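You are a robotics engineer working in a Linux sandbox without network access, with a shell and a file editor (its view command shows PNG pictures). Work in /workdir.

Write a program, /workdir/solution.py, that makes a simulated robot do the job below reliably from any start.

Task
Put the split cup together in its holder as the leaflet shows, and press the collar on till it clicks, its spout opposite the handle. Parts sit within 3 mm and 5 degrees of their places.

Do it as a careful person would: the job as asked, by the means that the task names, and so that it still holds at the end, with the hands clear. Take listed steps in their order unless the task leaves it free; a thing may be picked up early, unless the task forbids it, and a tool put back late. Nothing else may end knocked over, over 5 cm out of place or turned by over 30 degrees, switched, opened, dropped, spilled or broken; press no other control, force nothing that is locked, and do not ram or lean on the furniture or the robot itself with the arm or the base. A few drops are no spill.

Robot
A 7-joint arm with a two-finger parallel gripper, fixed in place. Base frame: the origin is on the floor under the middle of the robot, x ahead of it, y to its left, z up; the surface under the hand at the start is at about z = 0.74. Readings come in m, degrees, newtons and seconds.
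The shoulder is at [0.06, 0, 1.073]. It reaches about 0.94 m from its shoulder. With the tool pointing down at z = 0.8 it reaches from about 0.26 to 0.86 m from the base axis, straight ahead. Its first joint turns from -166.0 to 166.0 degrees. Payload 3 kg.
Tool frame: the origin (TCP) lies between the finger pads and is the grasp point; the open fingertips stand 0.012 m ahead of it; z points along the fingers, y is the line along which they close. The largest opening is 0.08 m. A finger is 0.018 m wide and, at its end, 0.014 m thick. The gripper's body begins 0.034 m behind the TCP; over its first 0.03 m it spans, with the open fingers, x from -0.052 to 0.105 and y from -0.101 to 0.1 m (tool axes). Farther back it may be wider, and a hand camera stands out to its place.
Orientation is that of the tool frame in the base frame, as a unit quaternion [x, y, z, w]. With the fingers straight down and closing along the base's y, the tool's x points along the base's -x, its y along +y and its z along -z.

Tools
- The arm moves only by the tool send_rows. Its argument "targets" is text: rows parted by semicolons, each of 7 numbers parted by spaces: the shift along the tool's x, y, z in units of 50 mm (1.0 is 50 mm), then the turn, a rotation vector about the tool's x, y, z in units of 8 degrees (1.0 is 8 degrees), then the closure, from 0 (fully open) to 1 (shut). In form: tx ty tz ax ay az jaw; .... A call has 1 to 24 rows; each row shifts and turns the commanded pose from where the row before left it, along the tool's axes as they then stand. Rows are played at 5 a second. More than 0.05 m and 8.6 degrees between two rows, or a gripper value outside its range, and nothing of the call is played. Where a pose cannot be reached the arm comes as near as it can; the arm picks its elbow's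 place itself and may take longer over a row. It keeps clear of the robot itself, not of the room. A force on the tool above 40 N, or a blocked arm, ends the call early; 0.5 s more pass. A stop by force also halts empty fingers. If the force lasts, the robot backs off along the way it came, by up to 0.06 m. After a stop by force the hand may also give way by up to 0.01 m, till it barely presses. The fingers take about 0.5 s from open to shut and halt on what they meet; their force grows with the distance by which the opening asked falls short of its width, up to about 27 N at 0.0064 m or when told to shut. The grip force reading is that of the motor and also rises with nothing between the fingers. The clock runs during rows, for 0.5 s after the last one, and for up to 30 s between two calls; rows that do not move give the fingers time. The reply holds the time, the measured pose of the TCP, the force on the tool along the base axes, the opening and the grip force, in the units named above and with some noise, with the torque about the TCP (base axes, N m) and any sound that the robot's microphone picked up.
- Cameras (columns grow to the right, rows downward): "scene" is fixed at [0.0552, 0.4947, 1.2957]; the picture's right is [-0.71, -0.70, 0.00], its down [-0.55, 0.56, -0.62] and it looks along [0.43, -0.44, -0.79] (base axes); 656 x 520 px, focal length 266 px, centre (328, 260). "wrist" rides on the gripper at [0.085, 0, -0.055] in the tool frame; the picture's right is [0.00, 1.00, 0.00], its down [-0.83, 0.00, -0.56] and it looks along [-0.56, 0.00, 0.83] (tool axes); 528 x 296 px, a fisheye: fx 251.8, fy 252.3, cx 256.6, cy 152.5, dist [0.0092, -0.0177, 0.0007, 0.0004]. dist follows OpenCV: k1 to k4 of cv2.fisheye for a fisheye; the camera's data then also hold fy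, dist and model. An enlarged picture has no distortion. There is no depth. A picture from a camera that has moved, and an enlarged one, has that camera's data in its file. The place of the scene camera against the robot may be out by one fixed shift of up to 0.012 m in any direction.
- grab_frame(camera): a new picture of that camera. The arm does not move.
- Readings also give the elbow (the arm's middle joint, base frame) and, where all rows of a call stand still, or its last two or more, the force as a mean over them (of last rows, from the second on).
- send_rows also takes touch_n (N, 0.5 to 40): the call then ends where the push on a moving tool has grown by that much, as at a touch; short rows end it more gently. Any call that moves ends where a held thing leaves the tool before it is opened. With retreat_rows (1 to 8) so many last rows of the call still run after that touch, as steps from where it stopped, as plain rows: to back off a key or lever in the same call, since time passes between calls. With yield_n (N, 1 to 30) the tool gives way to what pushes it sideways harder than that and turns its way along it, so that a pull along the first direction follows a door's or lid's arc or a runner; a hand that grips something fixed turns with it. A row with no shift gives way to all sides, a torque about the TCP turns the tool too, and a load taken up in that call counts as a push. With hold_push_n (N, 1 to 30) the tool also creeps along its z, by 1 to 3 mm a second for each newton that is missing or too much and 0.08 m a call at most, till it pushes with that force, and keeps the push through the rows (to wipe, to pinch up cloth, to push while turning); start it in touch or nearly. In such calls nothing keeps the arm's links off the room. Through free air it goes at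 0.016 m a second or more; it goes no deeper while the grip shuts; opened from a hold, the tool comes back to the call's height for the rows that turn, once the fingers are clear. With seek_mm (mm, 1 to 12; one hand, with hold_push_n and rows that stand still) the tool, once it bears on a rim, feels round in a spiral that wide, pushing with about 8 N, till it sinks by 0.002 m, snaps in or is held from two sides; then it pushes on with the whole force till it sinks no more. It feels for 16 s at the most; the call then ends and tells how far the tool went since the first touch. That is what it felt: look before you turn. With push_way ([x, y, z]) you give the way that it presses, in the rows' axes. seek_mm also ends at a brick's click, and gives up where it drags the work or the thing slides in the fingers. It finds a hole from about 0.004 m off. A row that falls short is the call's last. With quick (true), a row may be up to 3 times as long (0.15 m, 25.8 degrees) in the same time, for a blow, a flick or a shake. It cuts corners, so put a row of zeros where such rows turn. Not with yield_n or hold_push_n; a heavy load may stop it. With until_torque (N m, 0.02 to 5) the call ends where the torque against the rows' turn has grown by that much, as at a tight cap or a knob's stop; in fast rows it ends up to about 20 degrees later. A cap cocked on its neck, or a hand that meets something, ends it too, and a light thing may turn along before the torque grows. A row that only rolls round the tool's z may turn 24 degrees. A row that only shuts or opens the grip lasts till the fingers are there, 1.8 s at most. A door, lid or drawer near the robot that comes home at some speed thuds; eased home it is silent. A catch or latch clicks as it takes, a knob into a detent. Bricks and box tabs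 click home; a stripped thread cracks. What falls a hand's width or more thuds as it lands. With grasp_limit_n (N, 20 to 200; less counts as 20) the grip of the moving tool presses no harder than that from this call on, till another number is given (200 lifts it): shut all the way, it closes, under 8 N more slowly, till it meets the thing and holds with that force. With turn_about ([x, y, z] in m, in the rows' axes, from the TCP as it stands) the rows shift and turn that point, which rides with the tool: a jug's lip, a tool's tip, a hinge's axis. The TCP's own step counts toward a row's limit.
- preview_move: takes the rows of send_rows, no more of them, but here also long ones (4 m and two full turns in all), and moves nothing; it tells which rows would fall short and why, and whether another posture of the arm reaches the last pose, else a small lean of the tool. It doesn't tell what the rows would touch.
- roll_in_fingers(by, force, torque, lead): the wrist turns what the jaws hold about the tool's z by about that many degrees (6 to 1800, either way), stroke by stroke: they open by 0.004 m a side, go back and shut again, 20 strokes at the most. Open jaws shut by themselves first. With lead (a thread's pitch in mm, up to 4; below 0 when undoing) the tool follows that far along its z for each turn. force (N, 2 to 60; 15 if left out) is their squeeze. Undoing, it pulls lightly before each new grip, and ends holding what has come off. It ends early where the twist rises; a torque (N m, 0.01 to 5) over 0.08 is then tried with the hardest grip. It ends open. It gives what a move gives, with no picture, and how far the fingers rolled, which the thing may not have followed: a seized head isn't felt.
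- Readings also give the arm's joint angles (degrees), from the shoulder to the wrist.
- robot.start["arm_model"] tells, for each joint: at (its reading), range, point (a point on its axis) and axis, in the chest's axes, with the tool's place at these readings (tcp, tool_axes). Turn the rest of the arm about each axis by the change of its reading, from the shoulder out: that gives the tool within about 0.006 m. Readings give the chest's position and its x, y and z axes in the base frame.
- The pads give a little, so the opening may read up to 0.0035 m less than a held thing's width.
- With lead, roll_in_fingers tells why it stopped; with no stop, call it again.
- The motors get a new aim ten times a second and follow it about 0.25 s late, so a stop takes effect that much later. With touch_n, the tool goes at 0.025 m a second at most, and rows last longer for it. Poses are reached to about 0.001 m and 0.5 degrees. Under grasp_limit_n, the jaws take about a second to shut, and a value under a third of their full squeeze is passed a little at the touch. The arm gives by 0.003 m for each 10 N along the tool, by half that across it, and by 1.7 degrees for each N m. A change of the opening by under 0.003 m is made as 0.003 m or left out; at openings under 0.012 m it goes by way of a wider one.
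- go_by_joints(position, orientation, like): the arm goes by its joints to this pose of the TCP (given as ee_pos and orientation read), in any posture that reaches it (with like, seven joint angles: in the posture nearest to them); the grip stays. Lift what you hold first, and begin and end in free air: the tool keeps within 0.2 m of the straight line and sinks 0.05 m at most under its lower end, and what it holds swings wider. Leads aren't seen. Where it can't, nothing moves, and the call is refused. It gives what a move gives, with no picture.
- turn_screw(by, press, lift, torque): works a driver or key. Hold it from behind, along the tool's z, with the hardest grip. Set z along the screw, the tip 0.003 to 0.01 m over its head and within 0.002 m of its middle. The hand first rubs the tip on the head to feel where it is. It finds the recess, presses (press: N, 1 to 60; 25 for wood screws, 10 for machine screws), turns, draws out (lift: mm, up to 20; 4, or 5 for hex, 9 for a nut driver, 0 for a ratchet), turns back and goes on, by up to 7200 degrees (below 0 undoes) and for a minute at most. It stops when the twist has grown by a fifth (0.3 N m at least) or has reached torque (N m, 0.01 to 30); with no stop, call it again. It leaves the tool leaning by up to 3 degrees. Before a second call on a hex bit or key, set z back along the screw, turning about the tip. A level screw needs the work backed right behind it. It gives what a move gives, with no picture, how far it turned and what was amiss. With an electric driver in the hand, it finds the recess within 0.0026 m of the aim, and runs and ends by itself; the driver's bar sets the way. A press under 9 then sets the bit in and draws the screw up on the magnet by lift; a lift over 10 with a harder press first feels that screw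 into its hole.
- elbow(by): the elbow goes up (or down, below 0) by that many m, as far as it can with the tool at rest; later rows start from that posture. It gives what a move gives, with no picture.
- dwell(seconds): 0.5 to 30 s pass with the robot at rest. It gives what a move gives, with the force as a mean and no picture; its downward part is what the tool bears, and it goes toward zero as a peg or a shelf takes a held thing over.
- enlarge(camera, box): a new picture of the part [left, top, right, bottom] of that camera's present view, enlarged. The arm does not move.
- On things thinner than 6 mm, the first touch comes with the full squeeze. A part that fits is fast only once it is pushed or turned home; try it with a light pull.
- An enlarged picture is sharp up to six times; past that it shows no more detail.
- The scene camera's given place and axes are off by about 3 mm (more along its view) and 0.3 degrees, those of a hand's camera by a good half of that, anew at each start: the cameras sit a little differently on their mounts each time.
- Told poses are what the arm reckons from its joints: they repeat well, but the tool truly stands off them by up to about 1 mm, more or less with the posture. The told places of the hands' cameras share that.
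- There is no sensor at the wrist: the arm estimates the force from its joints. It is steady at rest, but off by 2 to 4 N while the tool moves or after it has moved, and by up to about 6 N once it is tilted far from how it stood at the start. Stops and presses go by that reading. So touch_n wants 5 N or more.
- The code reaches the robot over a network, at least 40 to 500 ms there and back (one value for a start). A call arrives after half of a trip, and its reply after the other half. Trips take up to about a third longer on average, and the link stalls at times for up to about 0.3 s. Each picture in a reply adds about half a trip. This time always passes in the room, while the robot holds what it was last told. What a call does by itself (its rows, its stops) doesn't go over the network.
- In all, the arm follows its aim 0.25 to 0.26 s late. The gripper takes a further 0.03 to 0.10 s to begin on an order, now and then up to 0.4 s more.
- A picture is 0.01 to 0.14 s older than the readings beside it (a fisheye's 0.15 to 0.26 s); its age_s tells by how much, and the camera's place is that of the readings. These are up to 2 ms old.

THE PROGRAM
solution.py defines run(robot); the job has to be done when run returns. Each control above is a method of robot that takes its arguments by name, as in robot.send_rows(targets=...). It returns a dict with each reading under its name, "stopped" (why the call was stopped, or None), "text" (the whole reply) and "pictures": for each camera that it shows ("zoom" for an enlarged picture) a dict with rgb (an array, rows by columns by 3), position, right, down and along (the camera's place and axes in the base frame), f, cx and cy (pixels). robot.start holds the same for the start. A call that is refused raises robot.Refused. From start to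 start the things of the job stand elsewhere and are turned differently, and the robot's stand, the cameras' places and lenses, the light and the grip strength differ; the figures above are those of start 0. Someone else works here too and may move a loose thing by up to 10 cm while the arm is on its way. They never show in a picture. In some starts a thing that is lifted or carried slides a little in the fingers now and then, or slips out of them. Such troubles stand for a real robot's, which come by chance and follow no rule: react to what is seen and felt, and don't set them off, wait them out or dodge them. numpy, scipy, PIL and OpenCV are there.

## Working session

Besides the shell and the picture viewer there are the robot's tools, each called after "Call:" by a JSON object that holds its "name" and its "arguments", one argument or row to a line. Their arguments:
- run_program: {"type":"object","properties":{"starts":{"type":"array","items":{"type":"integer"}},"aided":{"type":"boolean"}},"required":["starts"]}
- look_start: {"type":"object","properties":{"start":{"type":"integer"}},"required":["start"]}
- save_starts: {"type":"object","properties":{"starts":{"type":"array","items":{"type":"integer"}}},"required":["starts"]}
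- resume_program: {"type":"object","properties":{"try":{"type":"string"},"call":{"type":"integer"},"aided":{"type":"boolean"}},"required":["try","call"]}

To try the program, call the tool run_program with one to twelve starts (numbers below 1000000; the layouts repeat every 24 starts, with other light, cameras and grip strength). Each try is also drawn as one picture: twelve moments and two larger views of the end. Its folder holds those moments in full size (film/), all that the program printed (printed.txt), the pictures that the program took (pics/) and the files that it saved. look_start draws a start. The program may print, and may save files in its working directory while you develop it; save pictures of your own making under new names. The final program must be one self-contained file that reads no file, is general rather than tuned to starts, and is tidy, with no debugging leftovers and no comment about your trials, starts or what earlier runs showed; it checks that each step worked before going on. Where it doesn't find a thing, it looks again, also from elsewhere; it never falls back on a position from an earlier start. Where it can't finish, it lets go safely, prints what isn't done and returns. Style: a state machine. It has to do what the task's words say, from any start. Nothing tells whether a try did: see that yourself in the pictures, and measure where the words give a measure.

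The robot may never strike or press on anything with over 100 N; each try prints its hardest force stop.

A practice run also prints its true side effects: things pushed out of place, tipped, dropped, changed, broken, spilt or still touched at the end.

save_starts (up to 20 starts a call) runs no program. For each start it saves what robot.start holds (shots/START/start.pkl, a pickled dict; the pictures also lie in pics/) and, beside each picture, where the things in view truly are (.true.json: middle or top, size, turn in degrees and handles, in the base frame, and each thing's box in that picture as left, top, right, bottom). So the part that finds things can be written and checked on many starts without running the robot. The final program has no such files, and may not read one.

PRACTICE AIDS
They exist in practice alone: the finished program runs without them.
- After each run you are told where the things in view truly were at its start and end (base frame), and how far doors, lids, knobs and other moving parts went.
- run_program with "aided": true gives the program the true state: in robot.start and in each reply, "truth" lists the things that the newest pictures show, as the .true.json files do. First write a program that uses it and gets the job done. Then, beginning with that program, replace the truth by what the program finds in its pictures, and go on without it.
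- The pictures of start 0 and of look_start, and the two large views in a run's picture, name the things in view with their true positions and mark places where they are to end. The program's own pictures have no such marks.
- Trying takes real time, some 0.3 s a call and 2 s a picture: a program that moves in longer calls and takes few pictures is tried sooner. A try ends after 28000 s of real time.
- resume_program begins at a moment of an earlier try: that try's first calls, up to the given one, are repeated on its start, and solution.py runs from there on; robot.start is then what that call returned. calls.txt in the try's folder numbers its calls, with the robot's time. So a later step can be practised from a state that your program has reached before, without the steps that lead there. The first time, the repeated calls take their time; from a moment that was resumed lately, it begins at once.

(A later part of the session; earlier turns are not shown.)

Call:
{"name": "run_program", "arguments": {
  "starts": [400,401,402,403,404,405,406,407,408,409,410,411],
  "aided": false
}}

```text
start 400: the program ran to its end; ended at 333 s after 196 calls; force stops 0; side effects: none; picture: runs/084_start400/film.png
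truly, at the start (base frame, m): short divider middle [0.797, 0.129, 0.775], turned -96.0 degrees; medium divider middle [0.702, 0.139, 0.775], turned -96.0 degrees; long divider middle [0.829, 0.125, 0.775], turned -96.0 degrees; medium divider middle [0.765, 0.132, 0.775], turned -96.0 degrees; short divider middle [0.733, 0.135, 0.775], turned -96.0 degrees; slide-in handle middle [0.603, 0.112, 0.756], turned 52.0 degrees; spout collar middle [0.883, -0.226, 0.752], turned 66.0 degrees
truly, at the end (base frame, m): short divider middle [0.822, -0.055, 0.779], turned -90.0 degrees; medium divider middle [0.805, -0.055, 0.779], turned -90.0 degrees; long divider middle [0.788, -0.055, 0.779], turned -90.0 degrees; medium divider middle [0.771, -0.055, 0.779], turned -90.0 degrees; short divider middle [0.754, -0.055, 0.779], turned -90.0 degrees; slide-in handle middle [0.788, -0.132, 0.782], turned -90.0 degrees; spout collar middle [0.788, -0.051, 0.812], turned -91.0 degrees; split cup body middle [0.788, -0.059, 0.777], turned -90.0 degrees; slotted block middle [0.764, 0.132, 0.751], turned -96.0 degrees; split cup leaflet middle [1.085, -0.062, 0.873], turned -93.0 degrees
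Done: the dividers and the handle are in their seats, and the collar has clicked.

start 401: the program ran to its end; ended at 310 s after 196 calls; force stops 0; side effects: none; picture: runs/084_start401/film.png
truly, at the start (base frame, m): short divider middle [0.375, 0.523, 0.775], turned -46.0 degrees; medium divider middle [0.306, 0.456, 0.775], turned -46.0 degrees; long divider middle [0.398, 0.545, 0.775], turned -46.0 degrees; medium divider middle [0.352, 0.501, 0.775], turned -46.0 degrees; short divider middle [0.329, 0.478, 0.775], turned -46.0 degrees; slide-in handle middle [0.539, 0.519, 0.756], turned 96.0 degrees; spout collar middle [0.606, 0.3, 0.752], turned -104.0 degrees; pouring strainer middle [0.093, 0.581, 0.757], turned -45.0 degrees; slotted block middle [0.352, 0.501, 0.751], turned -46.0 degrees; drip tray middle [0.217, 0.705, 0.747], turned -45.0 degrees; split cup body middle [0.492, 0.408, 0.777], turned -45.0 degrees
truly, at the end (base frame, m): short divider middle [0.513, 0.436, 0.779], turned -45.0 degrees; medium divider middle [0.501, 0.424, 0.779], turned -45.0 degrees; long divider middle [0.489, 0.411, 0.779], turned -45.0 degrees; medium divider middle [0.477, 0.4, 0.779], turned -45.0 degrees; short divider middle [0.465, 0.388, 0.779], turned -45.0 degrees; slide-in handle middle [0.544, 0.357, 0.782], turned -45.0 degrees; spout collar middle [0.486, 0.415, 0.812], turned -46.0 degrees; split cup body middle [0.492, 0.409, 0.777], turned -45.0 degrees; slotted block middle [0.352, 0.501, 0.751], turned -46.0 degrees; split cup leaflet middle [0.7, 0.62, 0.873], turned -37.0 degrees
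Done: the dividers and the handle are in their seats, and the collar has clicked.

start 402: the program ran to its end; ended at 340 s after 206 calls; force stops 0; side effects: none; picture: runs/084_start402/film.png
truly, at the start (base frame, m): short divider middle [0.428, 0.51, 0.775], turned -15.0 degrees; medium divider middle [0.404, 0.417, 0.775], turned -15.0 degrees; long divider middle [0.437, 0.541, 0.775], turned -15.0 degrees; medium divider middle [0.42, 0.479, 0.775], turned -15.0 degrees; short divider middle [0.412, 0.448, 0.775], turned -15.0 degrees; slide-in handle middle [0.501, 0.218, 0.756], turned 145.0 degrees; spout collar middle [0.728, 0.251, 0.752], turned -94.0 degrees; split cup body middle [0.598, 0.373, 0.777], turned -45.0 degrees
truly, at the end (base frame, m): short divider middle [0.62, 0.401, 0.779], turned 135.0 degrees; medium divider middle [0.608, 0.389, 0.779], turned 136.0 degrees; long divider middle [0.596, 0.377, 0.779], turned 135.0 degrees; medium divider middle [0.583, 0.365, 0.779], turned 135.0 degrees; short divider middle [0.573, 0.352, 0.779], turned 136.0 degrees; slide-in handle middle [0.651, 0.323, 0.782], turned -44.0 degrees; spout collar middle [0.593, 0.379, 0.812], turned -45.0 degrees; split cup body middle [0.599, 0.374, 0.777], turned -44.0 degrees; slotted block middle [0.42, 0.479, 0.751], turned -15.0 degrees; split cup leaflet middle [0.807, 0.531, 0.873], turned -39.0 degrees
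Done: the dividers and the handle are in their seats, and the collar has clicked.

start 403: the program ran to its end; ended at 354 s after 205 calls; force stops 0; side effects: none; picture: runs/084_start403/film.png
truly, at the start (base frame, m): short divider middle [0.435, 0.555, 0.775], turned -34.0 degrees; medium divider middle [0.382, 0.475, 0.775], turned -34.0 degrees; long divider middle [0.452, 0.582, 0.775], turned -34.0 degrees; medium divider middle [0.417, 0.528, 0.775], turned -34.0 degrees; short divider middle [0.399, 0.502, 0.775], turned -34.0 degrees; slide-in handle middle [0.528, 0.128, 0.756], turned -60.0 degrees; spout collar middle [0.672, 0.242, 0.752], turned 77.0 degrees; pouring strainer middle [0.129, 0.546, 0.757], turned -45.0 degrees; drip tray middle [0.253, 0.67, 0.747], turned -45.0 degrees; small white canvas middle [0.023, 0.751, 0.748], turned -45.0 degrees; slotted block middle [0.417, 0.528, 0.751], turned -34.0 degrees
truly, at the end (base frame, m): short divider middle [0.549, 0.4, 0.779], turned 135.0 degrees; medium divider middle [0.537, 0.388, 0.779], turned 135.0 degrees; long divider middle [0.525, 0.376, 0.779], turned 135.0 degrees; medium divider middle [0.514, 0.364, 0.779], turned 135.0 degrees; short divider middle [0.501, 0.352, 0.779], turned 135.0 degrees; slide-in handle middle [0.58, 0.323, 0.782], turned -45.0 degrees; spout collar middle [0.522, 0.379, 0.812], turned -45.0 degrees; split cup body middle [0.528, 0.374, 0.777], turned -45.0 degrees; slotted block middle [0.417, 0.529, 0.751], turned -34.0 degrees; split cup leaflet middle [0.71, 0.588, 0.873], turned -38.0 degrees
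Done: the dividers and the handle are in their seats, and the collar has clicked.

start 404: the program ran to its end; ended at 355 s after 216 calls; force stops 0; side effects: none; picture: runs/084_start404/film.png
truly, at the start (base frame, m): short divider middle [-0.006, 0.709, 0.775], turned 6.0 degrees; medium divider middle [0.004, 0.613, 0.775], turned 6.0 degrees; long divider middle [-0.01, 0.741, 0.775], turned 6.0 degrees; medium divider middle [-0.003, 0.677, 0.775], turned 6.0 degrees; short divider middle [0.001, 0.645, 0.775], turned 6.0 degrees; slide-in handle middle [0.183, 0.517, 0.756], turned 23.0 degrees; spout collar middle [0.322, 0.69, 0.752], turned 166.0 degrees; pouring strainer middle [-0.245, 0.527, 0.757], turned 0.0 degrees; small white canvas middle [-0.465, 0.597, 0.748], turned 0.0 degrees
truly, at the end (base frame, m): short divider middle [0.155, 0.722, 0.779], turned 180.0 degrees; medium divider middle [0.155, 0.705, 0.779], turned 180.0 degrees; long divider middle [0.155, 0.688, 0.779], turned 179.0 degrees; medium divider middle [0.155, 0.671, 0.779], turned 179.0 degrees; short divider middle [0.155, 0.653, 0.779], turned 179.0 degrees; slide-in handle middle [0.231, 0.687, 0.782], turned -1.0 degrees; spout collar middle [0.151, 0.688, 0.812], turned -1.0 degrees; split cup body middle [0.159, 0.688, 0.777], turned -1.0 degrees; slotted block middle [-0.003, 0.678, 0.751], turned 6.0 degrees; split cup leaflet middle [0.172, 0.963, 0.873], turned 14.0 degrees
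Done: the dividers and the handle are in their seats, and the collar has clicked.

start 405: the program ran to its end; ended at 336 s after 198 calls; force stops 0; side effects: none; picture: runs/084_start405/film.png
truly, at the start (base frame, m): short divider middle [0.403, 0.579, 0.775], turned -43.0 degrees; medium divider middle [0.337, 0.51, 0.775], turned -43.0 degrees; long divider middle [0.425, 0.603, 0.775], turned -43.0 degrees; medium divider middle [0.381, 0.556, 0.775], turned -43.0 degrees; short divider middle [0.359, 0.533, 0.775], turned -43.0 degrees; slide-in handle middle [0.375, 0.36, 0.756], turned -123.0 degrees; spout collar middle [0.66, 0.295, 0.752], turned -150.0 degrees; split cup body middle [0.492, 0.408, 0.777], turned -45.0 degrees
truly, at the end (base frame, m): short divider middle [0.514, 0.435, 0.779], turned -45.0 degrees; medium divider middle [0.502, 0.423, 0.779], turned -45.0 degrees; long divider middle [0.49, 0.412, 0.779], turned -45.0 degrees; medium divider middle [0.478, 0.399, 0.779], turned -45.0 degrees; short divider middle [0.466, 0.387, 0.779], turned -45.0 degrees; slide-in handle middle [0.545, 0.358, 0.782], turned -45.0 degrees; spout collar middle [0.487, 0.415, 0.812], turned -44.0 degrees; split cup body middle [0.493, 0.409, 0.777], turned -45.0 degrees; slotted block middle [0.383, 0.558, 0.751], turned -44.0 degrees; split cup leaflet middle [0.675, 0.604, 0.873], turned -53.0 degrees
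Done: the dividers and the handle are in their seats, and the collar has clicked.

start 406: the program ran to its end; ended at 308 s after 197 calls; force stops 0; side effects: none; picture: runs/084_start406/film.png
truly, at the start (base frame, m): short divider middle [0.382, 0.447, 0.775], turned -21.0 degrees; medium divider middle [0.348, 0.357, 0.775], turned -21.0 degrees; long divider middle [0.394, 0.477, 0.775], turned -21.0 degrees; medium divider middle [0.371, 0.417, 0.775], turned -21.0 degrees; short divider middle [0.36, 0.387, 0.775], turned -21.0 degrees; slide-in handle middle [0.468, 0.21, 0.756], turned -5.0 degrees; spout collar middle [0.633, 0.244, 0.752], turned 60.0 degrees
truly, at the end (base frame, m): short divider middle [0.549, 0.401, 0.779], turned 135.0 degrees; medium divider middle [0.537, 0.389, 0.779], turned 135.0 degrees; long divider middle [0.525, 0.377, 0.779], turned 135.0 degrees; medium divider middle [0.513, 0.365, 0.779], turned 135.0 degrees; short divider middle [0.5, 0.353, 0.779], turned 134.0 degrees; slide-in handle middle [0.579, 0.322, 0.782], turned -45.0 degrees; spout collar middle [0.522, 0.379, 0.812], turned -43.0 degrees; split cup body middle [0.528, 0.374, 0.777], turned -45.0 degrees; slotted block middle [0.371, 0.418, 0.751], turned -20.0 degrees; split cup leaflet middle [0.744, 0.549, 0.873], turned -31.0 degrees
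Done: the dividers and the handle are in their seats, and the collar has clicked.

start 407: the program ran to its end; ended at 373 s after 197 calls; force stops 0; side effects: none; picture: runs/084_start407/film.png
truly, at the start (base frame, m): short divider middle [0.019, 0.709, 0.775], turned 29.0 degrees; medium divider middle [0.065, 0.624, 0.775], turned 29.0 degrees; long divider middle [0.004, 0.737, 0.775], turned 29.0 degrees; medium divider middle [0.035, 0.681, 0.775], turned 29.0 degrees; short divider middle [0.05, 0.653, 0.775], turned 29.0 degrees; slide-in handle middle [0.393, 0.503, 0.756], turned -64.0 degrees; spout collar middle [0.376, 0.697, 0.752], turned -161.0 degrees; pouring strainer middle [-0.195, 0.477, 0.757], turned 0.0 degrees; drip tray middle [-0.195, 0.652, 0.747], turned 0.0 degrees; slotted block middle [0.035, 0.681, 0.751], turned 29.0 degrees; small white canvas middle [-0.415, 0.547, 0.748], turned 0.0 degrees; split cup body middle [0.209, 0.637, 0.777], turned 0.0 degrees
truly, at the end (base frame, m): short divider middle [0.205, 0.604, 0.779], turned 179.0 degrees; medium divider middle [0.205, 0.654, 0.779], turned 179.0 degrees; long divider middle [0.205, 0.637, 0.779], turned 179.0 degrees; medium divider middle [0.205, 0.621, 0.779], turned 179.0 degrees; short divider middle [0.205, 0.672, 0.779], turned 179.0 degrees; slide-in handle middle [0.282, 0.637, 0.782], turned -1.0 degrees; spout collar middle [0.201, 0.638, 0.812], turned -1.0 degrees; split cup body middle [0.209, 0.638, 0.777], turned -1.0 degrees; slotted block middle [0.034, 0.681, 0.751], turned 28.0 degrees; split cup leaflet middle [0.184, 0.934, 0.873], turned -5.0 degrees
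Done: the dividers and the handle are in their seats, and the collar has clicked.

start 408: the program ran to its end; ended at 313 s after 187 calls; force stops 0; side effects: none; picture: runs/084_start408/film.png
truly, at the start (base frame, m): short divider middle [0.355, 0.499, 0.775], turned -53.0 degrees; medium divider middle [0.279, 0.44, 0.775], turned -53.0 degrees; long divider middle [0.381, 0.518, 0.775], turned -53.0 degrees; medium divider middle [0.33, 0.479, 0.775], turned -53.0 degrees; short divider middle [0.304, 0.46, 0.775], turned -53.0 degrees; slide-in handle middle [0.503, 0.245, 0.756], turned -30.0 degrees; spout collar middle [0.593, 0.287, 0.752], turned -47.0 degrees; split cup body middle [0.457, 0.373, 0.777], turned -45.0 degrees; slotted block middle [0.33, 0.479, 0.751], turned -53.0 degrees
truly, at the end (base frame, m): short divider middle [0.431, 0.352, 0.779], turned -44.0 degrees; medium divider middle [0.467, 0.389, 0.779], turned -44.0 degrees; long divider middle [0.455, 0.376, 0.779], turned -44.0 degrees; medium divider middle [0.443, 0.364, 0.779], turned -44.0 degrees; short divider middle [0.478, 0.4, 0.779], turned -44.0 degrees; slide-in handle middle [0.51, 0.323, 0.782], turned -44.0 degrees; spout collar middle [0.452, 0.379, 0.812], turned -44.0 degrees; split cup body middle [0.457, 0.374, 0.777], turned -44.0 degrees; slotted block middle [0.33, 0.479, 0.751], turned -52.0 degrees; split cup leaflet middle [0.648, 0.547, 0.873], turned -39.0 degrees
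Done: the dividers and the handle are in their seats, and the collar has clicked.

start 409: the program ran to its end; ended at 434 s after 236 calls; force stops 0; side effects: none; picture: runs/084_start409/film.png
truly, at the start (base frame, m): short divider middle [0.018, 0.774, 0.775], turned -9.0 degrees; medium divider middle [0.003, 0.679, 0.775], turned -9.0 degrees; long divider middle [0.023, 0.805, 0.775], turned -9.0 degrees; medium divider middle [0.013, 0.742, 0.775], turned -9.0 degrees; short divider middle [0.008, 0.711, 0.775], turned -9.0 degrees; slide-in handle middle [0.329, 0.603, 0.756], turned 172.0 degrees; spout collar middle [0.383, 0.771, 0.752], turned -176.0 degrees; pouring strainer middle [-0.195, 0.627, 0.757], turned 0.0 degrees
truly, at the end (base frame, m): short divider middle [0.207, 0.753, 0.779], turned 3.0 degrees; medium divider middle [0.204, 0.804, 0.779], turned 2.0 degrees; long divider middle [0.204, 0.787, 0.779], turned 2.0 degrees; medium divider middle [0.206, 0.77, 0.779], turned 2.0 degrees; short divider middle [0.204, 0.821, 0.779], turned 2.0 degrees; slide-in handle middle [0.282, 0.79, 0.782], turned 2.0 degrees; spout collar middle [0.201, 0.787, 0.812], turned 3.0 degrees; split cup body middle [0.209, 0.787, 0.777], turned 2.0 degrees; split cup leaflet middle [0.215, 1.03, 0.873], turned 15.0 degrees; slotted block middle [0.014, 0.745, 0.751], turned -8.0 degrees
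Done: the dividers and the handle are in their seats, and the collar has clicked.

start 410: the program ran to its end; ended at 345 s after 196 calls; force stops 0; side effects: none; picture: runs/084_start410/film.png
truly, at the start (base frame, m): short divider middle [0.521, 0.583, 0.775], turned -17.0 degrees; medium divider middle [0.492, 0.491, 0.775], turned -17.0 degrees; long divider middle [0.53, 0.613, 0.775], turned -17.0 degrees; medium divider middle [0.511, 0.552, 0.775], turned -17.0 degrees; short divider middle [0.502, 0.522, 0.775], turned -17.0 degrees; slide-in handle middle [0.617, 0.28, 0.756], turned 173.0 degrees; spout collar middle [0.788, 0.325, 0.752], turned -160.0 degrees
truly, at the end (base frame, m): short divider middle [0.643, 0.423, 0.779], turned 136.0 degrees; medium divider middle [0.678, 0.459, 0.779], turned 136.0 degrees; long divider middle [0.667, 0.447, 0.779], turned 136.0 degrees; medium divider middle [0.655, 0.435, 0.779], turned 136.0 degrees; short divider middle [0.69, 0.472, 0.779], turned 136.0 degrees; slide-in handle middle [0.722, 0.394, 0.782], turned -44.0 degrees; spout collar middle [0.664, 0.45, 0.812], turned -45.0 degrees; split cup body middle [0.67, 0.444, 0.777], turned -44.0 degrees; slotted block middle [0.511, 0.553, 0.751], turned -17.0 degrees; split cup leaflet middle [0.852, 0.645, 0.873], turned -62.0 degrees
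Done: the dividers and the handle are in their seats, and the collar has clicked.

start 411: the program ran to its end; ended at 325 s after 193 calls; force stops 0; side effects: none; picture: runs/084_start411/film.png
truly, at the start (base frame, m): short divider middle [0.44, 0.585, 0.775], turned -22.0 degrees; medium divider middle [0.403, 0.497, 0.775], turned -22.0 degrees; long divider middle [0.452, 0.615, 0.775], turned -22.0 degrees; medium divider middle [0.428, 0.556, 0.775], turned -22.0 degrees; short divider middle [0.415, 0.526, 0.775], turned -22.0 degrees; slide-in handle middle [0.516, 0.192, 0.756], turned -122.0 degrees; spout collar middle [0.707, 0.307, 0.752], turned -117.0 degrees; split cup body middle [0.563, 0.409, 0.777], turned -45.0 degrees
truly, at the end (base frame, m): short divider middle [0.584, 0.437, 0.779], turned 135.0 degrees; medium divider middle [0.572, 0.424, 0.779], turned 136.0 degrees; long divider middle [0.56, 0.412, 0.779], turned 135.0 degrees; medium divider middle [0.548, 0.4, 0.779], turned 135.0 degrees; short divider middle [0.536, 0.388, 0.779], turned 135.0 degrees; slide-in handle middle [0.615, 0.358, 0.782], turned -45.0 degrees; spout collar middle [0.557, 0.415, 0.812], turned -45.0 degrees; split cup body middle [0.563, 0.409, 0.777], turned -45.0 degrees; split cup leaflet middle [0.713, 0.599, 0.873], turned -41.0 degrees; slotted block middle [0.427, 0.555, 0.751], turned -22.0 degrees
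Done: the dividers and the handle are in their seats, and the collar has clicked.
```

```bash
cd /workdir && sed -n 1,560p solution.py
```

```text
"""Put the split cup together: five dividers, the handle, and the collar pressed on till it clicks.

Parts are found by fitting their outlines to pictures of the wrist camera. A state machine (Job)
takes each part through finding, grasping, checking the hold, fitting and checking the result.
Lengths are in metres and angles in degrees; part drawings are written in millimetres.
"""
import copy
import itertools
from collections import Counter
from contextlib import suppress
from dataclasses import dataclass, replace

import cv2
import numpy as np
from scipy.ndimage import map_coordinates
from scipy.spatial.transform import Rotation

MM = 0.001
UP = np.array([0.0, 0.0, 1.0])


# ---------------------------------------------------------------- poses (4 x 4 matrices)

def pose(position=(0, 0, 0), rotation=np.eye(3)):
    matrix = np.eye(4)
    matrix[:3, :3], matrix[:3, 3] = rotation, position
    return matrix


def turn(x=0.0, y=0.0, z=0.0):
    """The rotation matrix of a rotation vector."""
    return Rotation.from_rotvec([x, y, z], degrees=True).as_matrix()


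def rotation_vector(rotation):
    return Rotation.from_matrix(rotation).as_rotvec(degrees=True)


def inverse(frame):
    return np.linalg.inv(frame)


def place(frame, points):
    """Points given in a frame, in the frame's parent."""
    return np.asarray(points) @ frame[:3, :3].T + frame[:3, 3]


def shifted(frame, by):
    return pose(frame[:3, 3] + by, frame[:3, :3])


def spun(frame, yaw):
    """A frame turned about its own z."""
    return frame @ pose(rotation=turn(z=yaw))


def turned_about(frame, rotation, pivot):
    return pose(pivot + rotation @ (frame[:3, 3] - pivot), rotation @ frame[:3, :3])


def moved(frame, change):
    """A frame shifted (mm) and turned along and about its own axes."""
    return frame @ pose(change[:3] * MM, turn(*change[3:]))


def change_between(before, after):
    """The shift (mm) and turn that take one frame to another, along and about the first one's axes."""
    step = inverse(before) @ after
    return np.r_[step[:3, 3] / MM, rotation_vector(step[:3, :3])]


def heading(yaw):
    """The level unit vector of a yaw."""
    return np.array([np.cos(np.radians(yaw)), np.sin(np.radians(yaw)), 0.0])


def bearing(vector):
    """The yaw of a vector."""
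    return float(np.degrees(np.arctan2(vector[1], vector[0])))


def wrap(angle, middle=0.0, period=360.0):
    return (angle - middle + period / 2) % period - period / 2 + middle


def length(vector):
    return float(np.linalg.norm(vector))


def angle_between(a, b):
    return float(np.degrees(np.arctan2(length(np.cross(a, b)), np.dot(a, b))))


# ---------------------------------------------------------------- shapes (lists of convex solids)

def box(xs, ys, zs, bevel=0.0):
    """The corners of a box, its edges cut back by a bevel."""
    corners = np.array(list(itertools.product(xs, ys, zs)), float)
    if bevel:
        inward = np.sign(corners.mean(0) - corners) * bevel
        corners = np.vstack([corners + inward * keep for keep in 1 - np.eye(3)])
    return corners * MM


def ring(radii, zs, first=0.0, last=360.0, step=7.5):
    """A ring, or an arc of one, as a row of wedges."""
    angles = np.radians(np.linspace(first, last, round((last - first) / step) + 1))
    return [np.array([(r * np.cos(a), r * np.sin(a), z) for a in pair for r in radii for z in zs]) * MM
            for pair in zip(angles, angles[1:])]


def both_sides(solid):
    return [solid, solid * (1, -1, 1)]


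def prism(outline, zs):
    return np.array([(x, y, z) for x, y in outline for z in zs]) * MM


def divider_shape(size):
    """A plate whose two lower corners are cut off."""
    half = size / 2
    return [np.vstack([box((-half, half), (-1.5, 1.5), (3, 58)), box((3 - half, half - 3), (-1.5, 1.5), (0,))])]


# A part's frame lies in the middle of its foot; x runs the way that the cup's x does when it is fitted.
HANDLE_SHAPE = [box((-23, -19.5), (-8, 8), (0, 32), 0.45), box((-20.5, -10.5), (-3.9, 3.9), (2, 32), 0.4),
                box((-12, 22.5), (-6.8, 6.8), (21.3, 32), 1.15), box((13, 22.5), (-6.8, 6.8), (0.3, 30), 1.15)]
COLLAR_SHAPE = (ring((53.75, 56.75), (0, 23.7), -157.5, 157.5) + ring((53.75, 56.75), (0, 11.5), 157.5, 202.5)
                + ring((46, 55), (7.9, 11.5)) + [box((55, 64), (-11.4, 11.4), (0, 11.5), 0.5)]
                + both_sides(prism([(-50.3, 21.2), (-51.7, 23.6), (-71, 8.2), (-72.4, 10.6)], (8, 23.7)))
                + [prism([(-50.3, 21.2), (-50.3, -21.2), (-71.9, 9), (-71.9, -9)], (9, 11.5))])

# The cup's frame lies in the middle of its rim, x toward the handle's slot.
CUP_BODY = [np.vstack(ring((53,), (-50, 0)))]
CUP_RIM = [np.vstack(pair) for pair in zip(ring((50, 52.2), (0,), step=5), ring((53.15,), (-1,), step=5))]
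SLOT_BLOCK = [box((52, 61), (-11.5, 11.5), (-44.5, -8.5))]
SLOT_FACES = (both_sides(box((53.5, 61), (8.55, 11.5), (-8.5,))) + both_sides(box((58.25, 61), (4.55, 8.55), (-8.5,)))
              + both_sides(box((61,), (4.55, 11.5), (-44.5, -8.5))) + [box((61,), (-11.5, 11.5), (-44.5, -41.5))])


def finger_shape(opening):
    """Both fingers, in the tool's frame."""
    gap = opening / 2 / MM
    link = np.array([(x, gap + y, z) for x in (-10, 10) for y, z in ((8, -8), (15, -8), (17, -34), (32, -34))])
    return both_sides(box((-9, 9), (gap, gap + 14), (-9, 10))) + both_sides(link * MM)


# ---------------------------------------------------------------- pictures

# Colours as (hue, its tolerance, least saturation, most saturation), with the white put right.
PURPLE, RED = (275, 45, 0.22, 2), (12, 12, 0.62, 2)
YELLOW, TEAL = (50, 14, 0.58, 2), (172, 28, 0.18, 2)
BROWN, GREY = (24, 6, 0.35, 0.65), (0, 360, -1, 0.16)
BARE_WOOD = (38, 6.5, 0.2, 0.5)


class View:
    """A picture and its camera, with the colour cast (white) taken out."""

    def __init__(self, picture, white, origin=None):
        self.rgb = cv2.GaussianBlur((picture["rgb"] / white).astype(np.float32), (0, 0), 0.7)
        self.hsv = cv2.cvtColor(self.rgb / 255, cv2.COLOR_RGB2HSV)
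        self.size = self.rgb.shape[:2]
        self.hidden = np.zeros(self.size, bool)
        self.origin = np.asarray(picture["position"] if origin is None else origin, float)
        self.axes = np.array([picture["right"], picture["down"], picture["along"]], float)
        self.focal = np.array([picture["f"], picture.get("fy", picture["f"])], float)
        self.centre = np.array([picture["cx"], picture["cy"]], float) - 0.5
        self.fisheye = picture["dist"] if picture.get("model") == "fisheye" else None
        self.maps = {}

    def likeness(self, colour):
        """How much each pixel has this colour, from 0 to 1."""
        if colour not in self.maps:
            hue, tolerance, least, most = colour
            h, s, v = np.moveaxis(self.hsv, -1, 0)
            margins = [(tolerance - abs(wrap(h - hue))) / 4, (s - least) / 0.08, (most - s) / 0.08, (v - 0.07) / 0.04]
            self.maps[colour] = np.clip(np.min(margins, 0) + 0.5, 0, 1)
        return self.maps[colour]

    def radius(self, angle):
        """How far from the centre, in focal lengths, a ray at this angle to the axis falls."""
        if self.fisheye is None:
            return np.tan(np.minimum(angle, 1.5))
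        return angle * np.polyval([*self.fisheye[::-1], 1.0], angle ** 2)

    def project(self, points):
        local = (np.asarray(points) - self.origin) @ self.axes.T
        aside = np.linalg.norm(local[..., :2], axis=-1, keepdims=True) + 1e-12
        angle = np.minimum(np.arctan2(aside, local[..., 2:]), 1.6)
        return self.centre + self.focal * self.radius(angle) * local[..., :2] / aside

    def on_level(self, pixel, z):
        """The point at height z that a pixel shows, or None if it looks past that level."""
        aside = (np.asarray(pixel, float) - self.centre) / self.focal + 1e-9
        angles = np.linspace(0, 1.45, 600)
        angle = np.interp(length(aside), self.radius(angles), angles)
        ray = np.r_[np.sin(angle) * aside / length(aside), np.cos(angle)] @ self.axes
        return self.origin + ray * (z - self.origin[2]) / ray[2] if ray[2] < -0.2 else None

    def scale(self, point):
        """Pixels to the metre at a point."""
        return self.focal[0] / length(point - self.origin)

    def shows(self, pixels):
        within = ((pixels >= 2) & (pixels <= np.array(self.size[::-1]) - 3)).all(-1)
        return within & (sample(self.hidden.view(np.uint8), pixels) < 0.5)

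    def draw(self, solids, frame):
        """The mask that solids cover, and the hull of each as (corner numbers, pixels)."""
        mask, hulls = np.zeros(self.size, np.uint8), []
        pixels = self.project(place(frame, np.vstack(solids))).astype(np.float32)
        for corners in np.split(pixels, np.cumsum([len(solid) for solid in solids])[:-1]):
            order = cv2.convexHull(corners, returnPoints=False)[:, 0]
            cv2.fillConvexPoly(mask, np.rint(corners[order] * 16).astype(np.int32), 1, shift=4)
            hulls.append((order, corners[order]))
        return mask, hulls

    def without(self, solids, frame):
        """The same view with what these solids cover left out of all measuring."""
        view = copy.copy(self)
        view.hidden = self.hidden | (grown(self.draw(solids, frame)[0], 4) > 0)
        return view

    def share(self, colour, mask):
        """How much of a mask has this colour."""
        return float(self.likeness(colour)[mask > 0].mean()) if mask.any() else 0.0

    def outline(self, solids, frame):
        """Points on the visible outline of solids, in their own frame, and its outward normals."""
        mask, hulls = self.draw(solids, frame)
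        ends = np.vstack([np.stack([solid[order], solid[np.roll(order, -1)]], 1)
                          for solid, (order, _) in zip(solids, hulls)])
        runs = np.vstack([np.roll(corners, -1, 0) - corners for _, corners in hulls])
        spans = np.linalg.norm(runs, axis=1) + 1e-9
        counts = np.clip(np.rint(spans / 3), 0, 60).astype(int)
        edge = np.repeat(np.arange(len(counts)), counts)
        share = (np.arange(len(edge)) - np.repeat(np.cumsum(counts) - counts, counts) + 0.5) / counts[edge]
        points = ends[edge, 0] + share[:, None] * (ends[edge, 1] - ends[edge, 0])
        normals = (runs[:, ::-1] * (1, -1) / spans[:, None])[edge]
        pixels = self.project(place(frame, points))
        keep = self.shows(pixels) & (sample(mask, pixels + 2.2 * normals) < 0.3)
        return points[keep], normals[keep]

    def edges(self, pixels, normals, colour, reach):
        """Where along each normal the thing ends, and how clearly. With no colour: where it gets darker."""
        steps = np.arange(-reach - 3, reach + 4)
        line = pixels[:, None] + steps[:, None] * normals[:, None]
        rgb = sample(self.rgb, line)
        slope = np.linalg.norm(rgb[:, 2:] - rgb[:, :-2], axis=-1)
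        if colour is None:
            level = np.log(rgb.sum(-1) + 30)
            drop = (level[:, 2:-4] - level[:, 4:-2]) * 6
        else:
            level = sample(self.likeness(colour), line)
            drop = np.maximum(level[:, :-6], level[:, 1:-5]) - np.minimum(level[:, 5:-1], level[:, 6:])
        peak = (slope[:, 2:-2] >= slope[:, 1:-3]) & (slope[:, 2:-2] >= slope[:, 3:-1])
        clear = np.clip(drop, 0, 1) * peak * slope[:, 2:-2] / (slope[:, 2:-2] + 12) * self.shows(line[:, 3:-3])
        best = np.argmax(clear * np.exp(-0.5 * (steps[3:-3] / reach) ** 2), 1)
        rows = np.arange(len(best))
        before, at, after = (slope[rows, best + k] for k in (1, 2, 3))
        between = np.clip((after - before) / (2 * np.maximum(2 * at - before - after, 1e-6)), -0.5, 0.5)
        return steps[3:-3][best] + between, clear[rows, best]


def sample(image, pixels):
    """Values of a picture at pixels given as (..., 2), between the pixels' centres too."""
    if image.ndim == 3:
        return np.stack([sample(image[..., channel], pixels) for channel in range(3)], -1)
    return map_coordinates(image, [pixels[..., 1], pixels[..., 0]], np.float32, order=1, mode="nearest")


def grown(mask, by):
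    return cv2.dilate(mask, cv2.getStructuringElement(cv2.MORPH_ELLIPSE, (2 * by + 1, 2 * by + 1)))


def white_of(picture):
    """The colour cast of a picture, from its bright and nearly grey pixels."""
    rgb = cv2.blur(picture["rgb"].astype(np.float32), (5, 5)).reshape(-1, 3)
    rgb = rgb[(rgb.min(1) > 80) & (rgb.max(1) < 250)]
    white = np.ones(3)
    for limit in (0.26, 0.18, 0.12):
        even = rgb / white
        pale = rgb[even.min(1) > (1 - limit) * even.max(1)]
        if len(pale) > 200:
            white = np.median(pale / pale.mean(1, keepdims=True), 0)
    return white


# ---------------------------------------------------------------- fitting shapes to pictures

def fit(views, solids, colour, guess, spread, reach=4.0):
    """Moves a guessed pose till the solids' outline lies on edges of the pictures.

    The spread tells how far the guess may be off along (mm) and about its own axes, the reach how
    far (mm) to look for edges at first. Gives the pose and the share of the outline that was found.
    """
    change, spread, support = np.zeros(6), np.asarray(spread, float), 0.0
    for stage in (1, 1, 0.6, 0.35, 0.2, 0):
        frame, marks = moved(guess, change), []
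        for view in views:
            points, normals = view.outline(solids, frame)
            pixels = view.project(place(frame, points))
            span = int(np.clip(reach * MM * stage * view.scale(frame[:3, 3]), 3, 40))
            offsets, clear = view.edges(pixels, normals, colour, span)
            # A long straight edge counts for little more than a short one.
            shares = 1 / ((normals @ normals.T > 0.97).sum(1) + 8)
            marks.append((view, points, normals, (pixels * normals).sum(1) + offsets, clear, shares, 0 * shares + span))
        targets, clear, shares, spans = (np.concatenate([mark[k] for mark in marks]) for k in (3, 4, 5, 6))
        if len(targets) < 12:
            return guess, 0.0

        def misses(trial):
            return targets - np.concatenate([(view.project(place(moved(guess, trial), points)) * normals).sum(1)
                                             for view, points, normals, *_ in marks])

        miss = misses(change)
        slopes = np.stack([(miss - misses(change + 0.05 * axis)) / 0.05 for axis in np.eye(6)], 1)
        step = np.zeros(6)
        for softness in (1, 0.6, 0.35, 0.35):
            weights = 25 * shares * clear / (1 + ((miss - slopes @ step) / (softness * spans)) ** 2) ** 2
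            weighted = slopes.T * weights
            step = np.linalg.solve(weighted @ slopes + np.diag(spread ** -2), weighted @ miss - change / spread ** 2)
        change += step
        support = float(np.average((clear > 0.15) & (abs(miss - slopes @ step) < 1.5), weights=shares))
    return moved(guess, change), support


def best_fit(view, solids, colour, guesses, spread, reach=3.0):
    """The best of the fits that begin at several guesses."""
    return max((fit([view], solids, colour, guess, spread, reach) for guess in guesses), key=lambda trial: trial[1])


def stencil(view, solids, frame):
    """Weights that add up to 1 over the solids and to -1 over a band around them."""
    mask = view.draw(solids, frame)[0]
    band = grown(mask, int(np.clip(3 * MM * view.scale(frame[:3, 3]), 2, 12))) - mask
    mask, band = mask * ~view.hidden, band * ~view.hidden
    return (mask / max(mask.sum(), 1) - band / max(band.sum(), 1)).astype(np.float32)


def agreement(view, solids, colour, frame):
    """1 where the colour fills the solids' outline and no more, 0 where it has nothing to do with it."""
    return float((stencil(view, solids, frame) * view.likeness(colour)).sum())


# ---------------------------------------------------------------- finding the cup

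TABLE_Z = 0.74
RIM_Z = TABLE_Z + 0.068
CUP_FLOOR_Z = TABLE_Z + 0.009
HOLDER_Z = TABLE_Z + 0.018
BLOCK_Z = TABLE_Z + 0.022


def spot_cup(view):
    """The middle of a grey disc of the cup's size in a brown holder, or None."""
    cell = 0.004
    xs, ys = np.meshgrid(np.arange(-0.9, 1.0, cell), np.arange(-0.95, 0.95, cell))
    radii = np.hypot(*np.meshgrid(*[np.arange(-18, 19) * cell] * 2))
    disc, band = radii < 0.050, (radii > 0.057) & (radii < 0.067)

    def mean_over(area, colour, z):
        pixels = view.project(np.dstack([xs, ys, np.full_like(xs, z)]))
        level = sample(view.likeness(colour), pixels) * view.shows(pixels)
        return cv2.filter2D(level, -1, area / area.sum())

    rim = mean_over(disc, GREY, RIM_Z) - mean_over(band, GREY, RIM_Z)
    score = rim * np.minimum(mean_over(band, BROWN, HOLDER_Z) / 0.3, 1)
    best = np.unravel_index(np.argmax(score), score.shape)
    return np.array([xs[best], ys[best], RIM_Z]) if score[best] > 0.3 else None


def fit_rim(view, cup, reach=4.0, rise=1.0):
    """The cup's pose with its place measured anew, and how much of the rim bears that out."""
    return fit([view], CUP_RIM, None, cup, (reach, reach, rise, 0.1, 0.1, 0.01), reach)


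def spot_slot(views, middle):
    """The cup's yaw, roughly: the side on which something grey stands out from its body."""
    clear = [(view, grown(view.draw(CUP_BODY, pose(middle))[0], 3) == 0) for view in views]

    def greyness(yaw):
        masks = [(view, free & (view.draw(SLOT_BLOCK, pose(middle, turn(z=yaw)))[0] > 0)) for view, free in clear]
        return sum((view.likeness(GREY)[mask] - 0.6).sum() for view, mask in masks)

    return max(range(0, 360, 3), key=greyness)


def fit_slot(view, cup, doubt):
    """The cup's pose with its yaw measured on the handle's slot, and how much of the slot bears that out."""
    guesses = [spun(cup, yaw) for yaw in range(-doubt, doubt + 1)]
    turned, support = best_fit(view, SLOT_FACES, None, guesses, (0.1, 0.05, 0.1, 0.01, 0.01, 2), 1.0)
    return pose(cup[:3, 3], turn(z=bearing(turned[:3, 0]))), support


# ---------------------------------------------------------------- finding loose parts

@dataclass(eq=False)
class Rest:
    """A way for a part to stand or lie: what shows of it, how it is turned, and the height it rests on."""
    shape: list
    rotation: np.ndarray
    level: float
    yaws: range = range(0, 360, 10)
    spread: tuple = (5, 5, 0.6, 0.3, 0.3, 8)

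    def at(self, spot, yaw):
        """The part's pose when the middle of what shows of it lies over a spot."""
        rotation = turn(z=yaw) @ self.rotation
        corners = np.vstack(self.shape) @ rotation.T
        middle = rotation @ middle_of(self.shape)
        return pose([spot[0] - middle[0], spot[1] - middle[1], self.level - corners[:, 2].min()], rotation)


@dataclass
class Sighting:
    """A pose in which a part was seen, and how well the pictures bear it out, from 0 to 1."""
    rest: Rest
    pose: np.ndarray
    score: float

    @property
    def middle(self):
        return place(self.pose, middle_of(self.rest.shape))

    @property
    def upright(self):
        """The pose without the lean that a slot allows: fingers that lean would wedge the part in it."""
        return turned_about(self.pose, turn(z=bearing(self.pose[:3, 0])) @ self.pose[:3, :3].T, self.middle)


def middle_of(solids):
    corners = np.vstack(solids)
    return (corners.min(0) + corners.max(0)) / 2


def patches(view, colour, least_area, least_wood=0.0):
    """The middles (pixels) of the patches of a colour that aren't printed on white paper, with some table around."""
    coloured = np.uint8((view.likeness(colour) > 0.5) & ~view.hidden)
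    count, labels, stats, middles = cv2.connectedComponentsWithStats(coloured)
    for label in range(1, count):
        spot = view.on_level(middles[label], TABLE_Z + 0.02)
        if spot is None or stats[label, cv2.CC_STAT_AREA] < least_area * view.scale(spot) ** 2:
            continue
        mask = np.uint8(labels == label)
        near, far = ((grown(mask, by) > grown(mask, 3)) & ~view.hidden for by in (6, 20))
        if view.share(GREY, near) < 0.6 and view.share(BARE_WOOD, far) >= least_wood:
            yield middles[label]


def match(view, colour, rest, pixel):
    """Poses near a pixel in which a part fits the colour there, the best first."""
    height = place(rest.at((0, 0), 0), middle_of(rest.shape))[2]
    spot = view.on_level(pixel, height)
    if spot is None:
        return []
    slack = int(0.035 * view.scale(spot))
    level = np.pad(view.likeness(colour), slack)
    found = []
    for yaw in rest.yaws:
        weights = stencil(view, rest.shape, rest.at(spot, yaw))
        left, top, wide, high = cv2.boundingRect(np.uint8(weights != 0))
        if not wide:
            continue
        scores = cv2.matchTemplate(level[top:top + high + 2 * slack, left:left + wide + 2 * slack],
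                                   weights[top:top + high, left:left + wide], cv2.TM_CCORR)
        _, score, _, where = cv2.minMaxLoc(scores)
        there = view.on_level(pixel + np.array(where) - slack, height)
        if there is not None:
            found.append(Sighting(rest, rest.at(there, yaw), score))
    return sorted(found, key=lambda sighting: -sighting.score)


def tumbled_poses(views, solids, colour, spot):
    """Poses near a spot, however turned, in which solids cover much of their colour and little else; the best first."""
    random = np.random.default_rng(int(views[0].rgb.sum()))
    middle = middle_of(solids)
    owners = [solids[number] for number in np.linspace(0, len(solids) - 1, 60).round().astype(int)]
    points = np.array([random.dirichlet(np.full(len(solid), 1.5 / len(solid))) @ solid for solid in owners]) - middle
    levels = [cv2.GaussianBlur(view.likeness(colour) * ~view.hidden, (0, 0), MM * view.scale(spot)) for view in views]

    def merit(guesses):
        clouds = guesses[:, None, :3] + points @ Rotation.from_rotvec(guesses[:, 3:]).as_matrix().transpose(0, 2, 1)
        fills, areas = [], []
        for view, level in zip(views, levels):
            pixels = view.project(clouds)
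            scatter = pixels - pixels.mean(1, keepdims=True)
            fills.append(sample(level, pixels) * (clouds[..., 2] > TABLE_Z - 3 * MM))
            areas.append(np.sqrt(abs(np.linalg.det(scatter.transpose(0, 2, 1) @ scatter))))
        return (np.mean(fills, 0) ** 2).mean(1) * np.mean(np.mean(fills, 2) * areas, 0) ** 0.5

    guesses = np.c_[spot + random.normal(0, 0.02, (2500, 3)), Rotation.random(2500, random).as_rotvec()]
    scores = merit(guesses)
    for stride in np.geomspace(1, 0.1, 240):
        trials = guesses + stride * random.normal(0, np.repeat([0.008, 0.25], 3), guesses.shape)
        trial_scores = merit(trials)
        better = trial_scores > scores
        guesses[better], scores[better] = trials[better], trial_scores[better]
        keep = np.argsort(-scores)[:max(int(0.97 * len(scores)), 40)]
        guesses, scores = guesses[keep], scores[keep]
    return [pose(guess[:3], turn(*np.degrees(guess[3:]))) @ pose(-middle) for guess in guesses]


def refined(views, colour, rest, guess):
    """A sighting fitted to pictures, scored by its colour and its outline alike."""
    frame, support = fit(views, rest.shape, colour, guess, rest.spread)
    filling = np.mean([agreement(view, rest.shape, colour, frame) for view in views])
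    return Sighting(rest, frame, (support + filling) / 2)


# ---------------------------------------------------------------- the arm

SHOULDER = np.array([0.06, 0.0, 1.073])
CAMERA_MOUNT = np.array([0.085, 0.0, -0.055])
FINGERS_DOWN = np.diag([-1.0, 1.0, -1.0])
EASY_YAWS = (-97, 178)
FULL_OPENING = 0.08
FINGERTIP = 0.012


def azimuth(point):
    """The yaw at which a point lies from the shoulder."""
    return bearing(point - SHOULDER)


def downward(position, yaw):
    """The tool with its fingers straight down and its camera looking along a yaw."""
    return pose(position, turn(z=yaw) @ FINGERS_DOWN)


def yaw_and_tilt(tool):
    """The tool's yaw, counted within the wrist's range, and its tilt as a rotation vector."""
    back = -tool[:3, 2]
    axis = np.cross(UP, back)
    tilt = axis / max(length(axis), 1e-9) * angle_between(UP, back)
    return wrap(bearing(-turn(*-tilt) @ tool[:3, 0]), azimuth(tool[:3, 3]) + 45), tilt


def tilt_of(tool):
    return angle_between(tool[:3, 2], -UP)


def awkwardness(tool):
    """By how much the tool's yaw lies outside the range that the wrist takes with ease."""
    yaw = yaw_and_tilt(tool)[0] - azimuth(tool[:3, 3])
    return abs(yaw - np.clip(yaw, *EASY_YAWS))


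def spare_reach(tool):
    """How far the wrist stays short of the stretched arm's length."""
    flange = tool[:3, 3] - 0.2104 * tool[:3, 2] - SHOULDER
    along = flange @ tool[:3, 2]
    return 0.7193 - np.hypot(along, length(flange - along * tool[:3, 2]) - 0.088)


def wrist_bend(tool):
    """The angle between forearm and fingers with the elbow up. Where there is none left, the arm twists itself."""
    outward = heading(azimuth(tool[:3, 3]))
```

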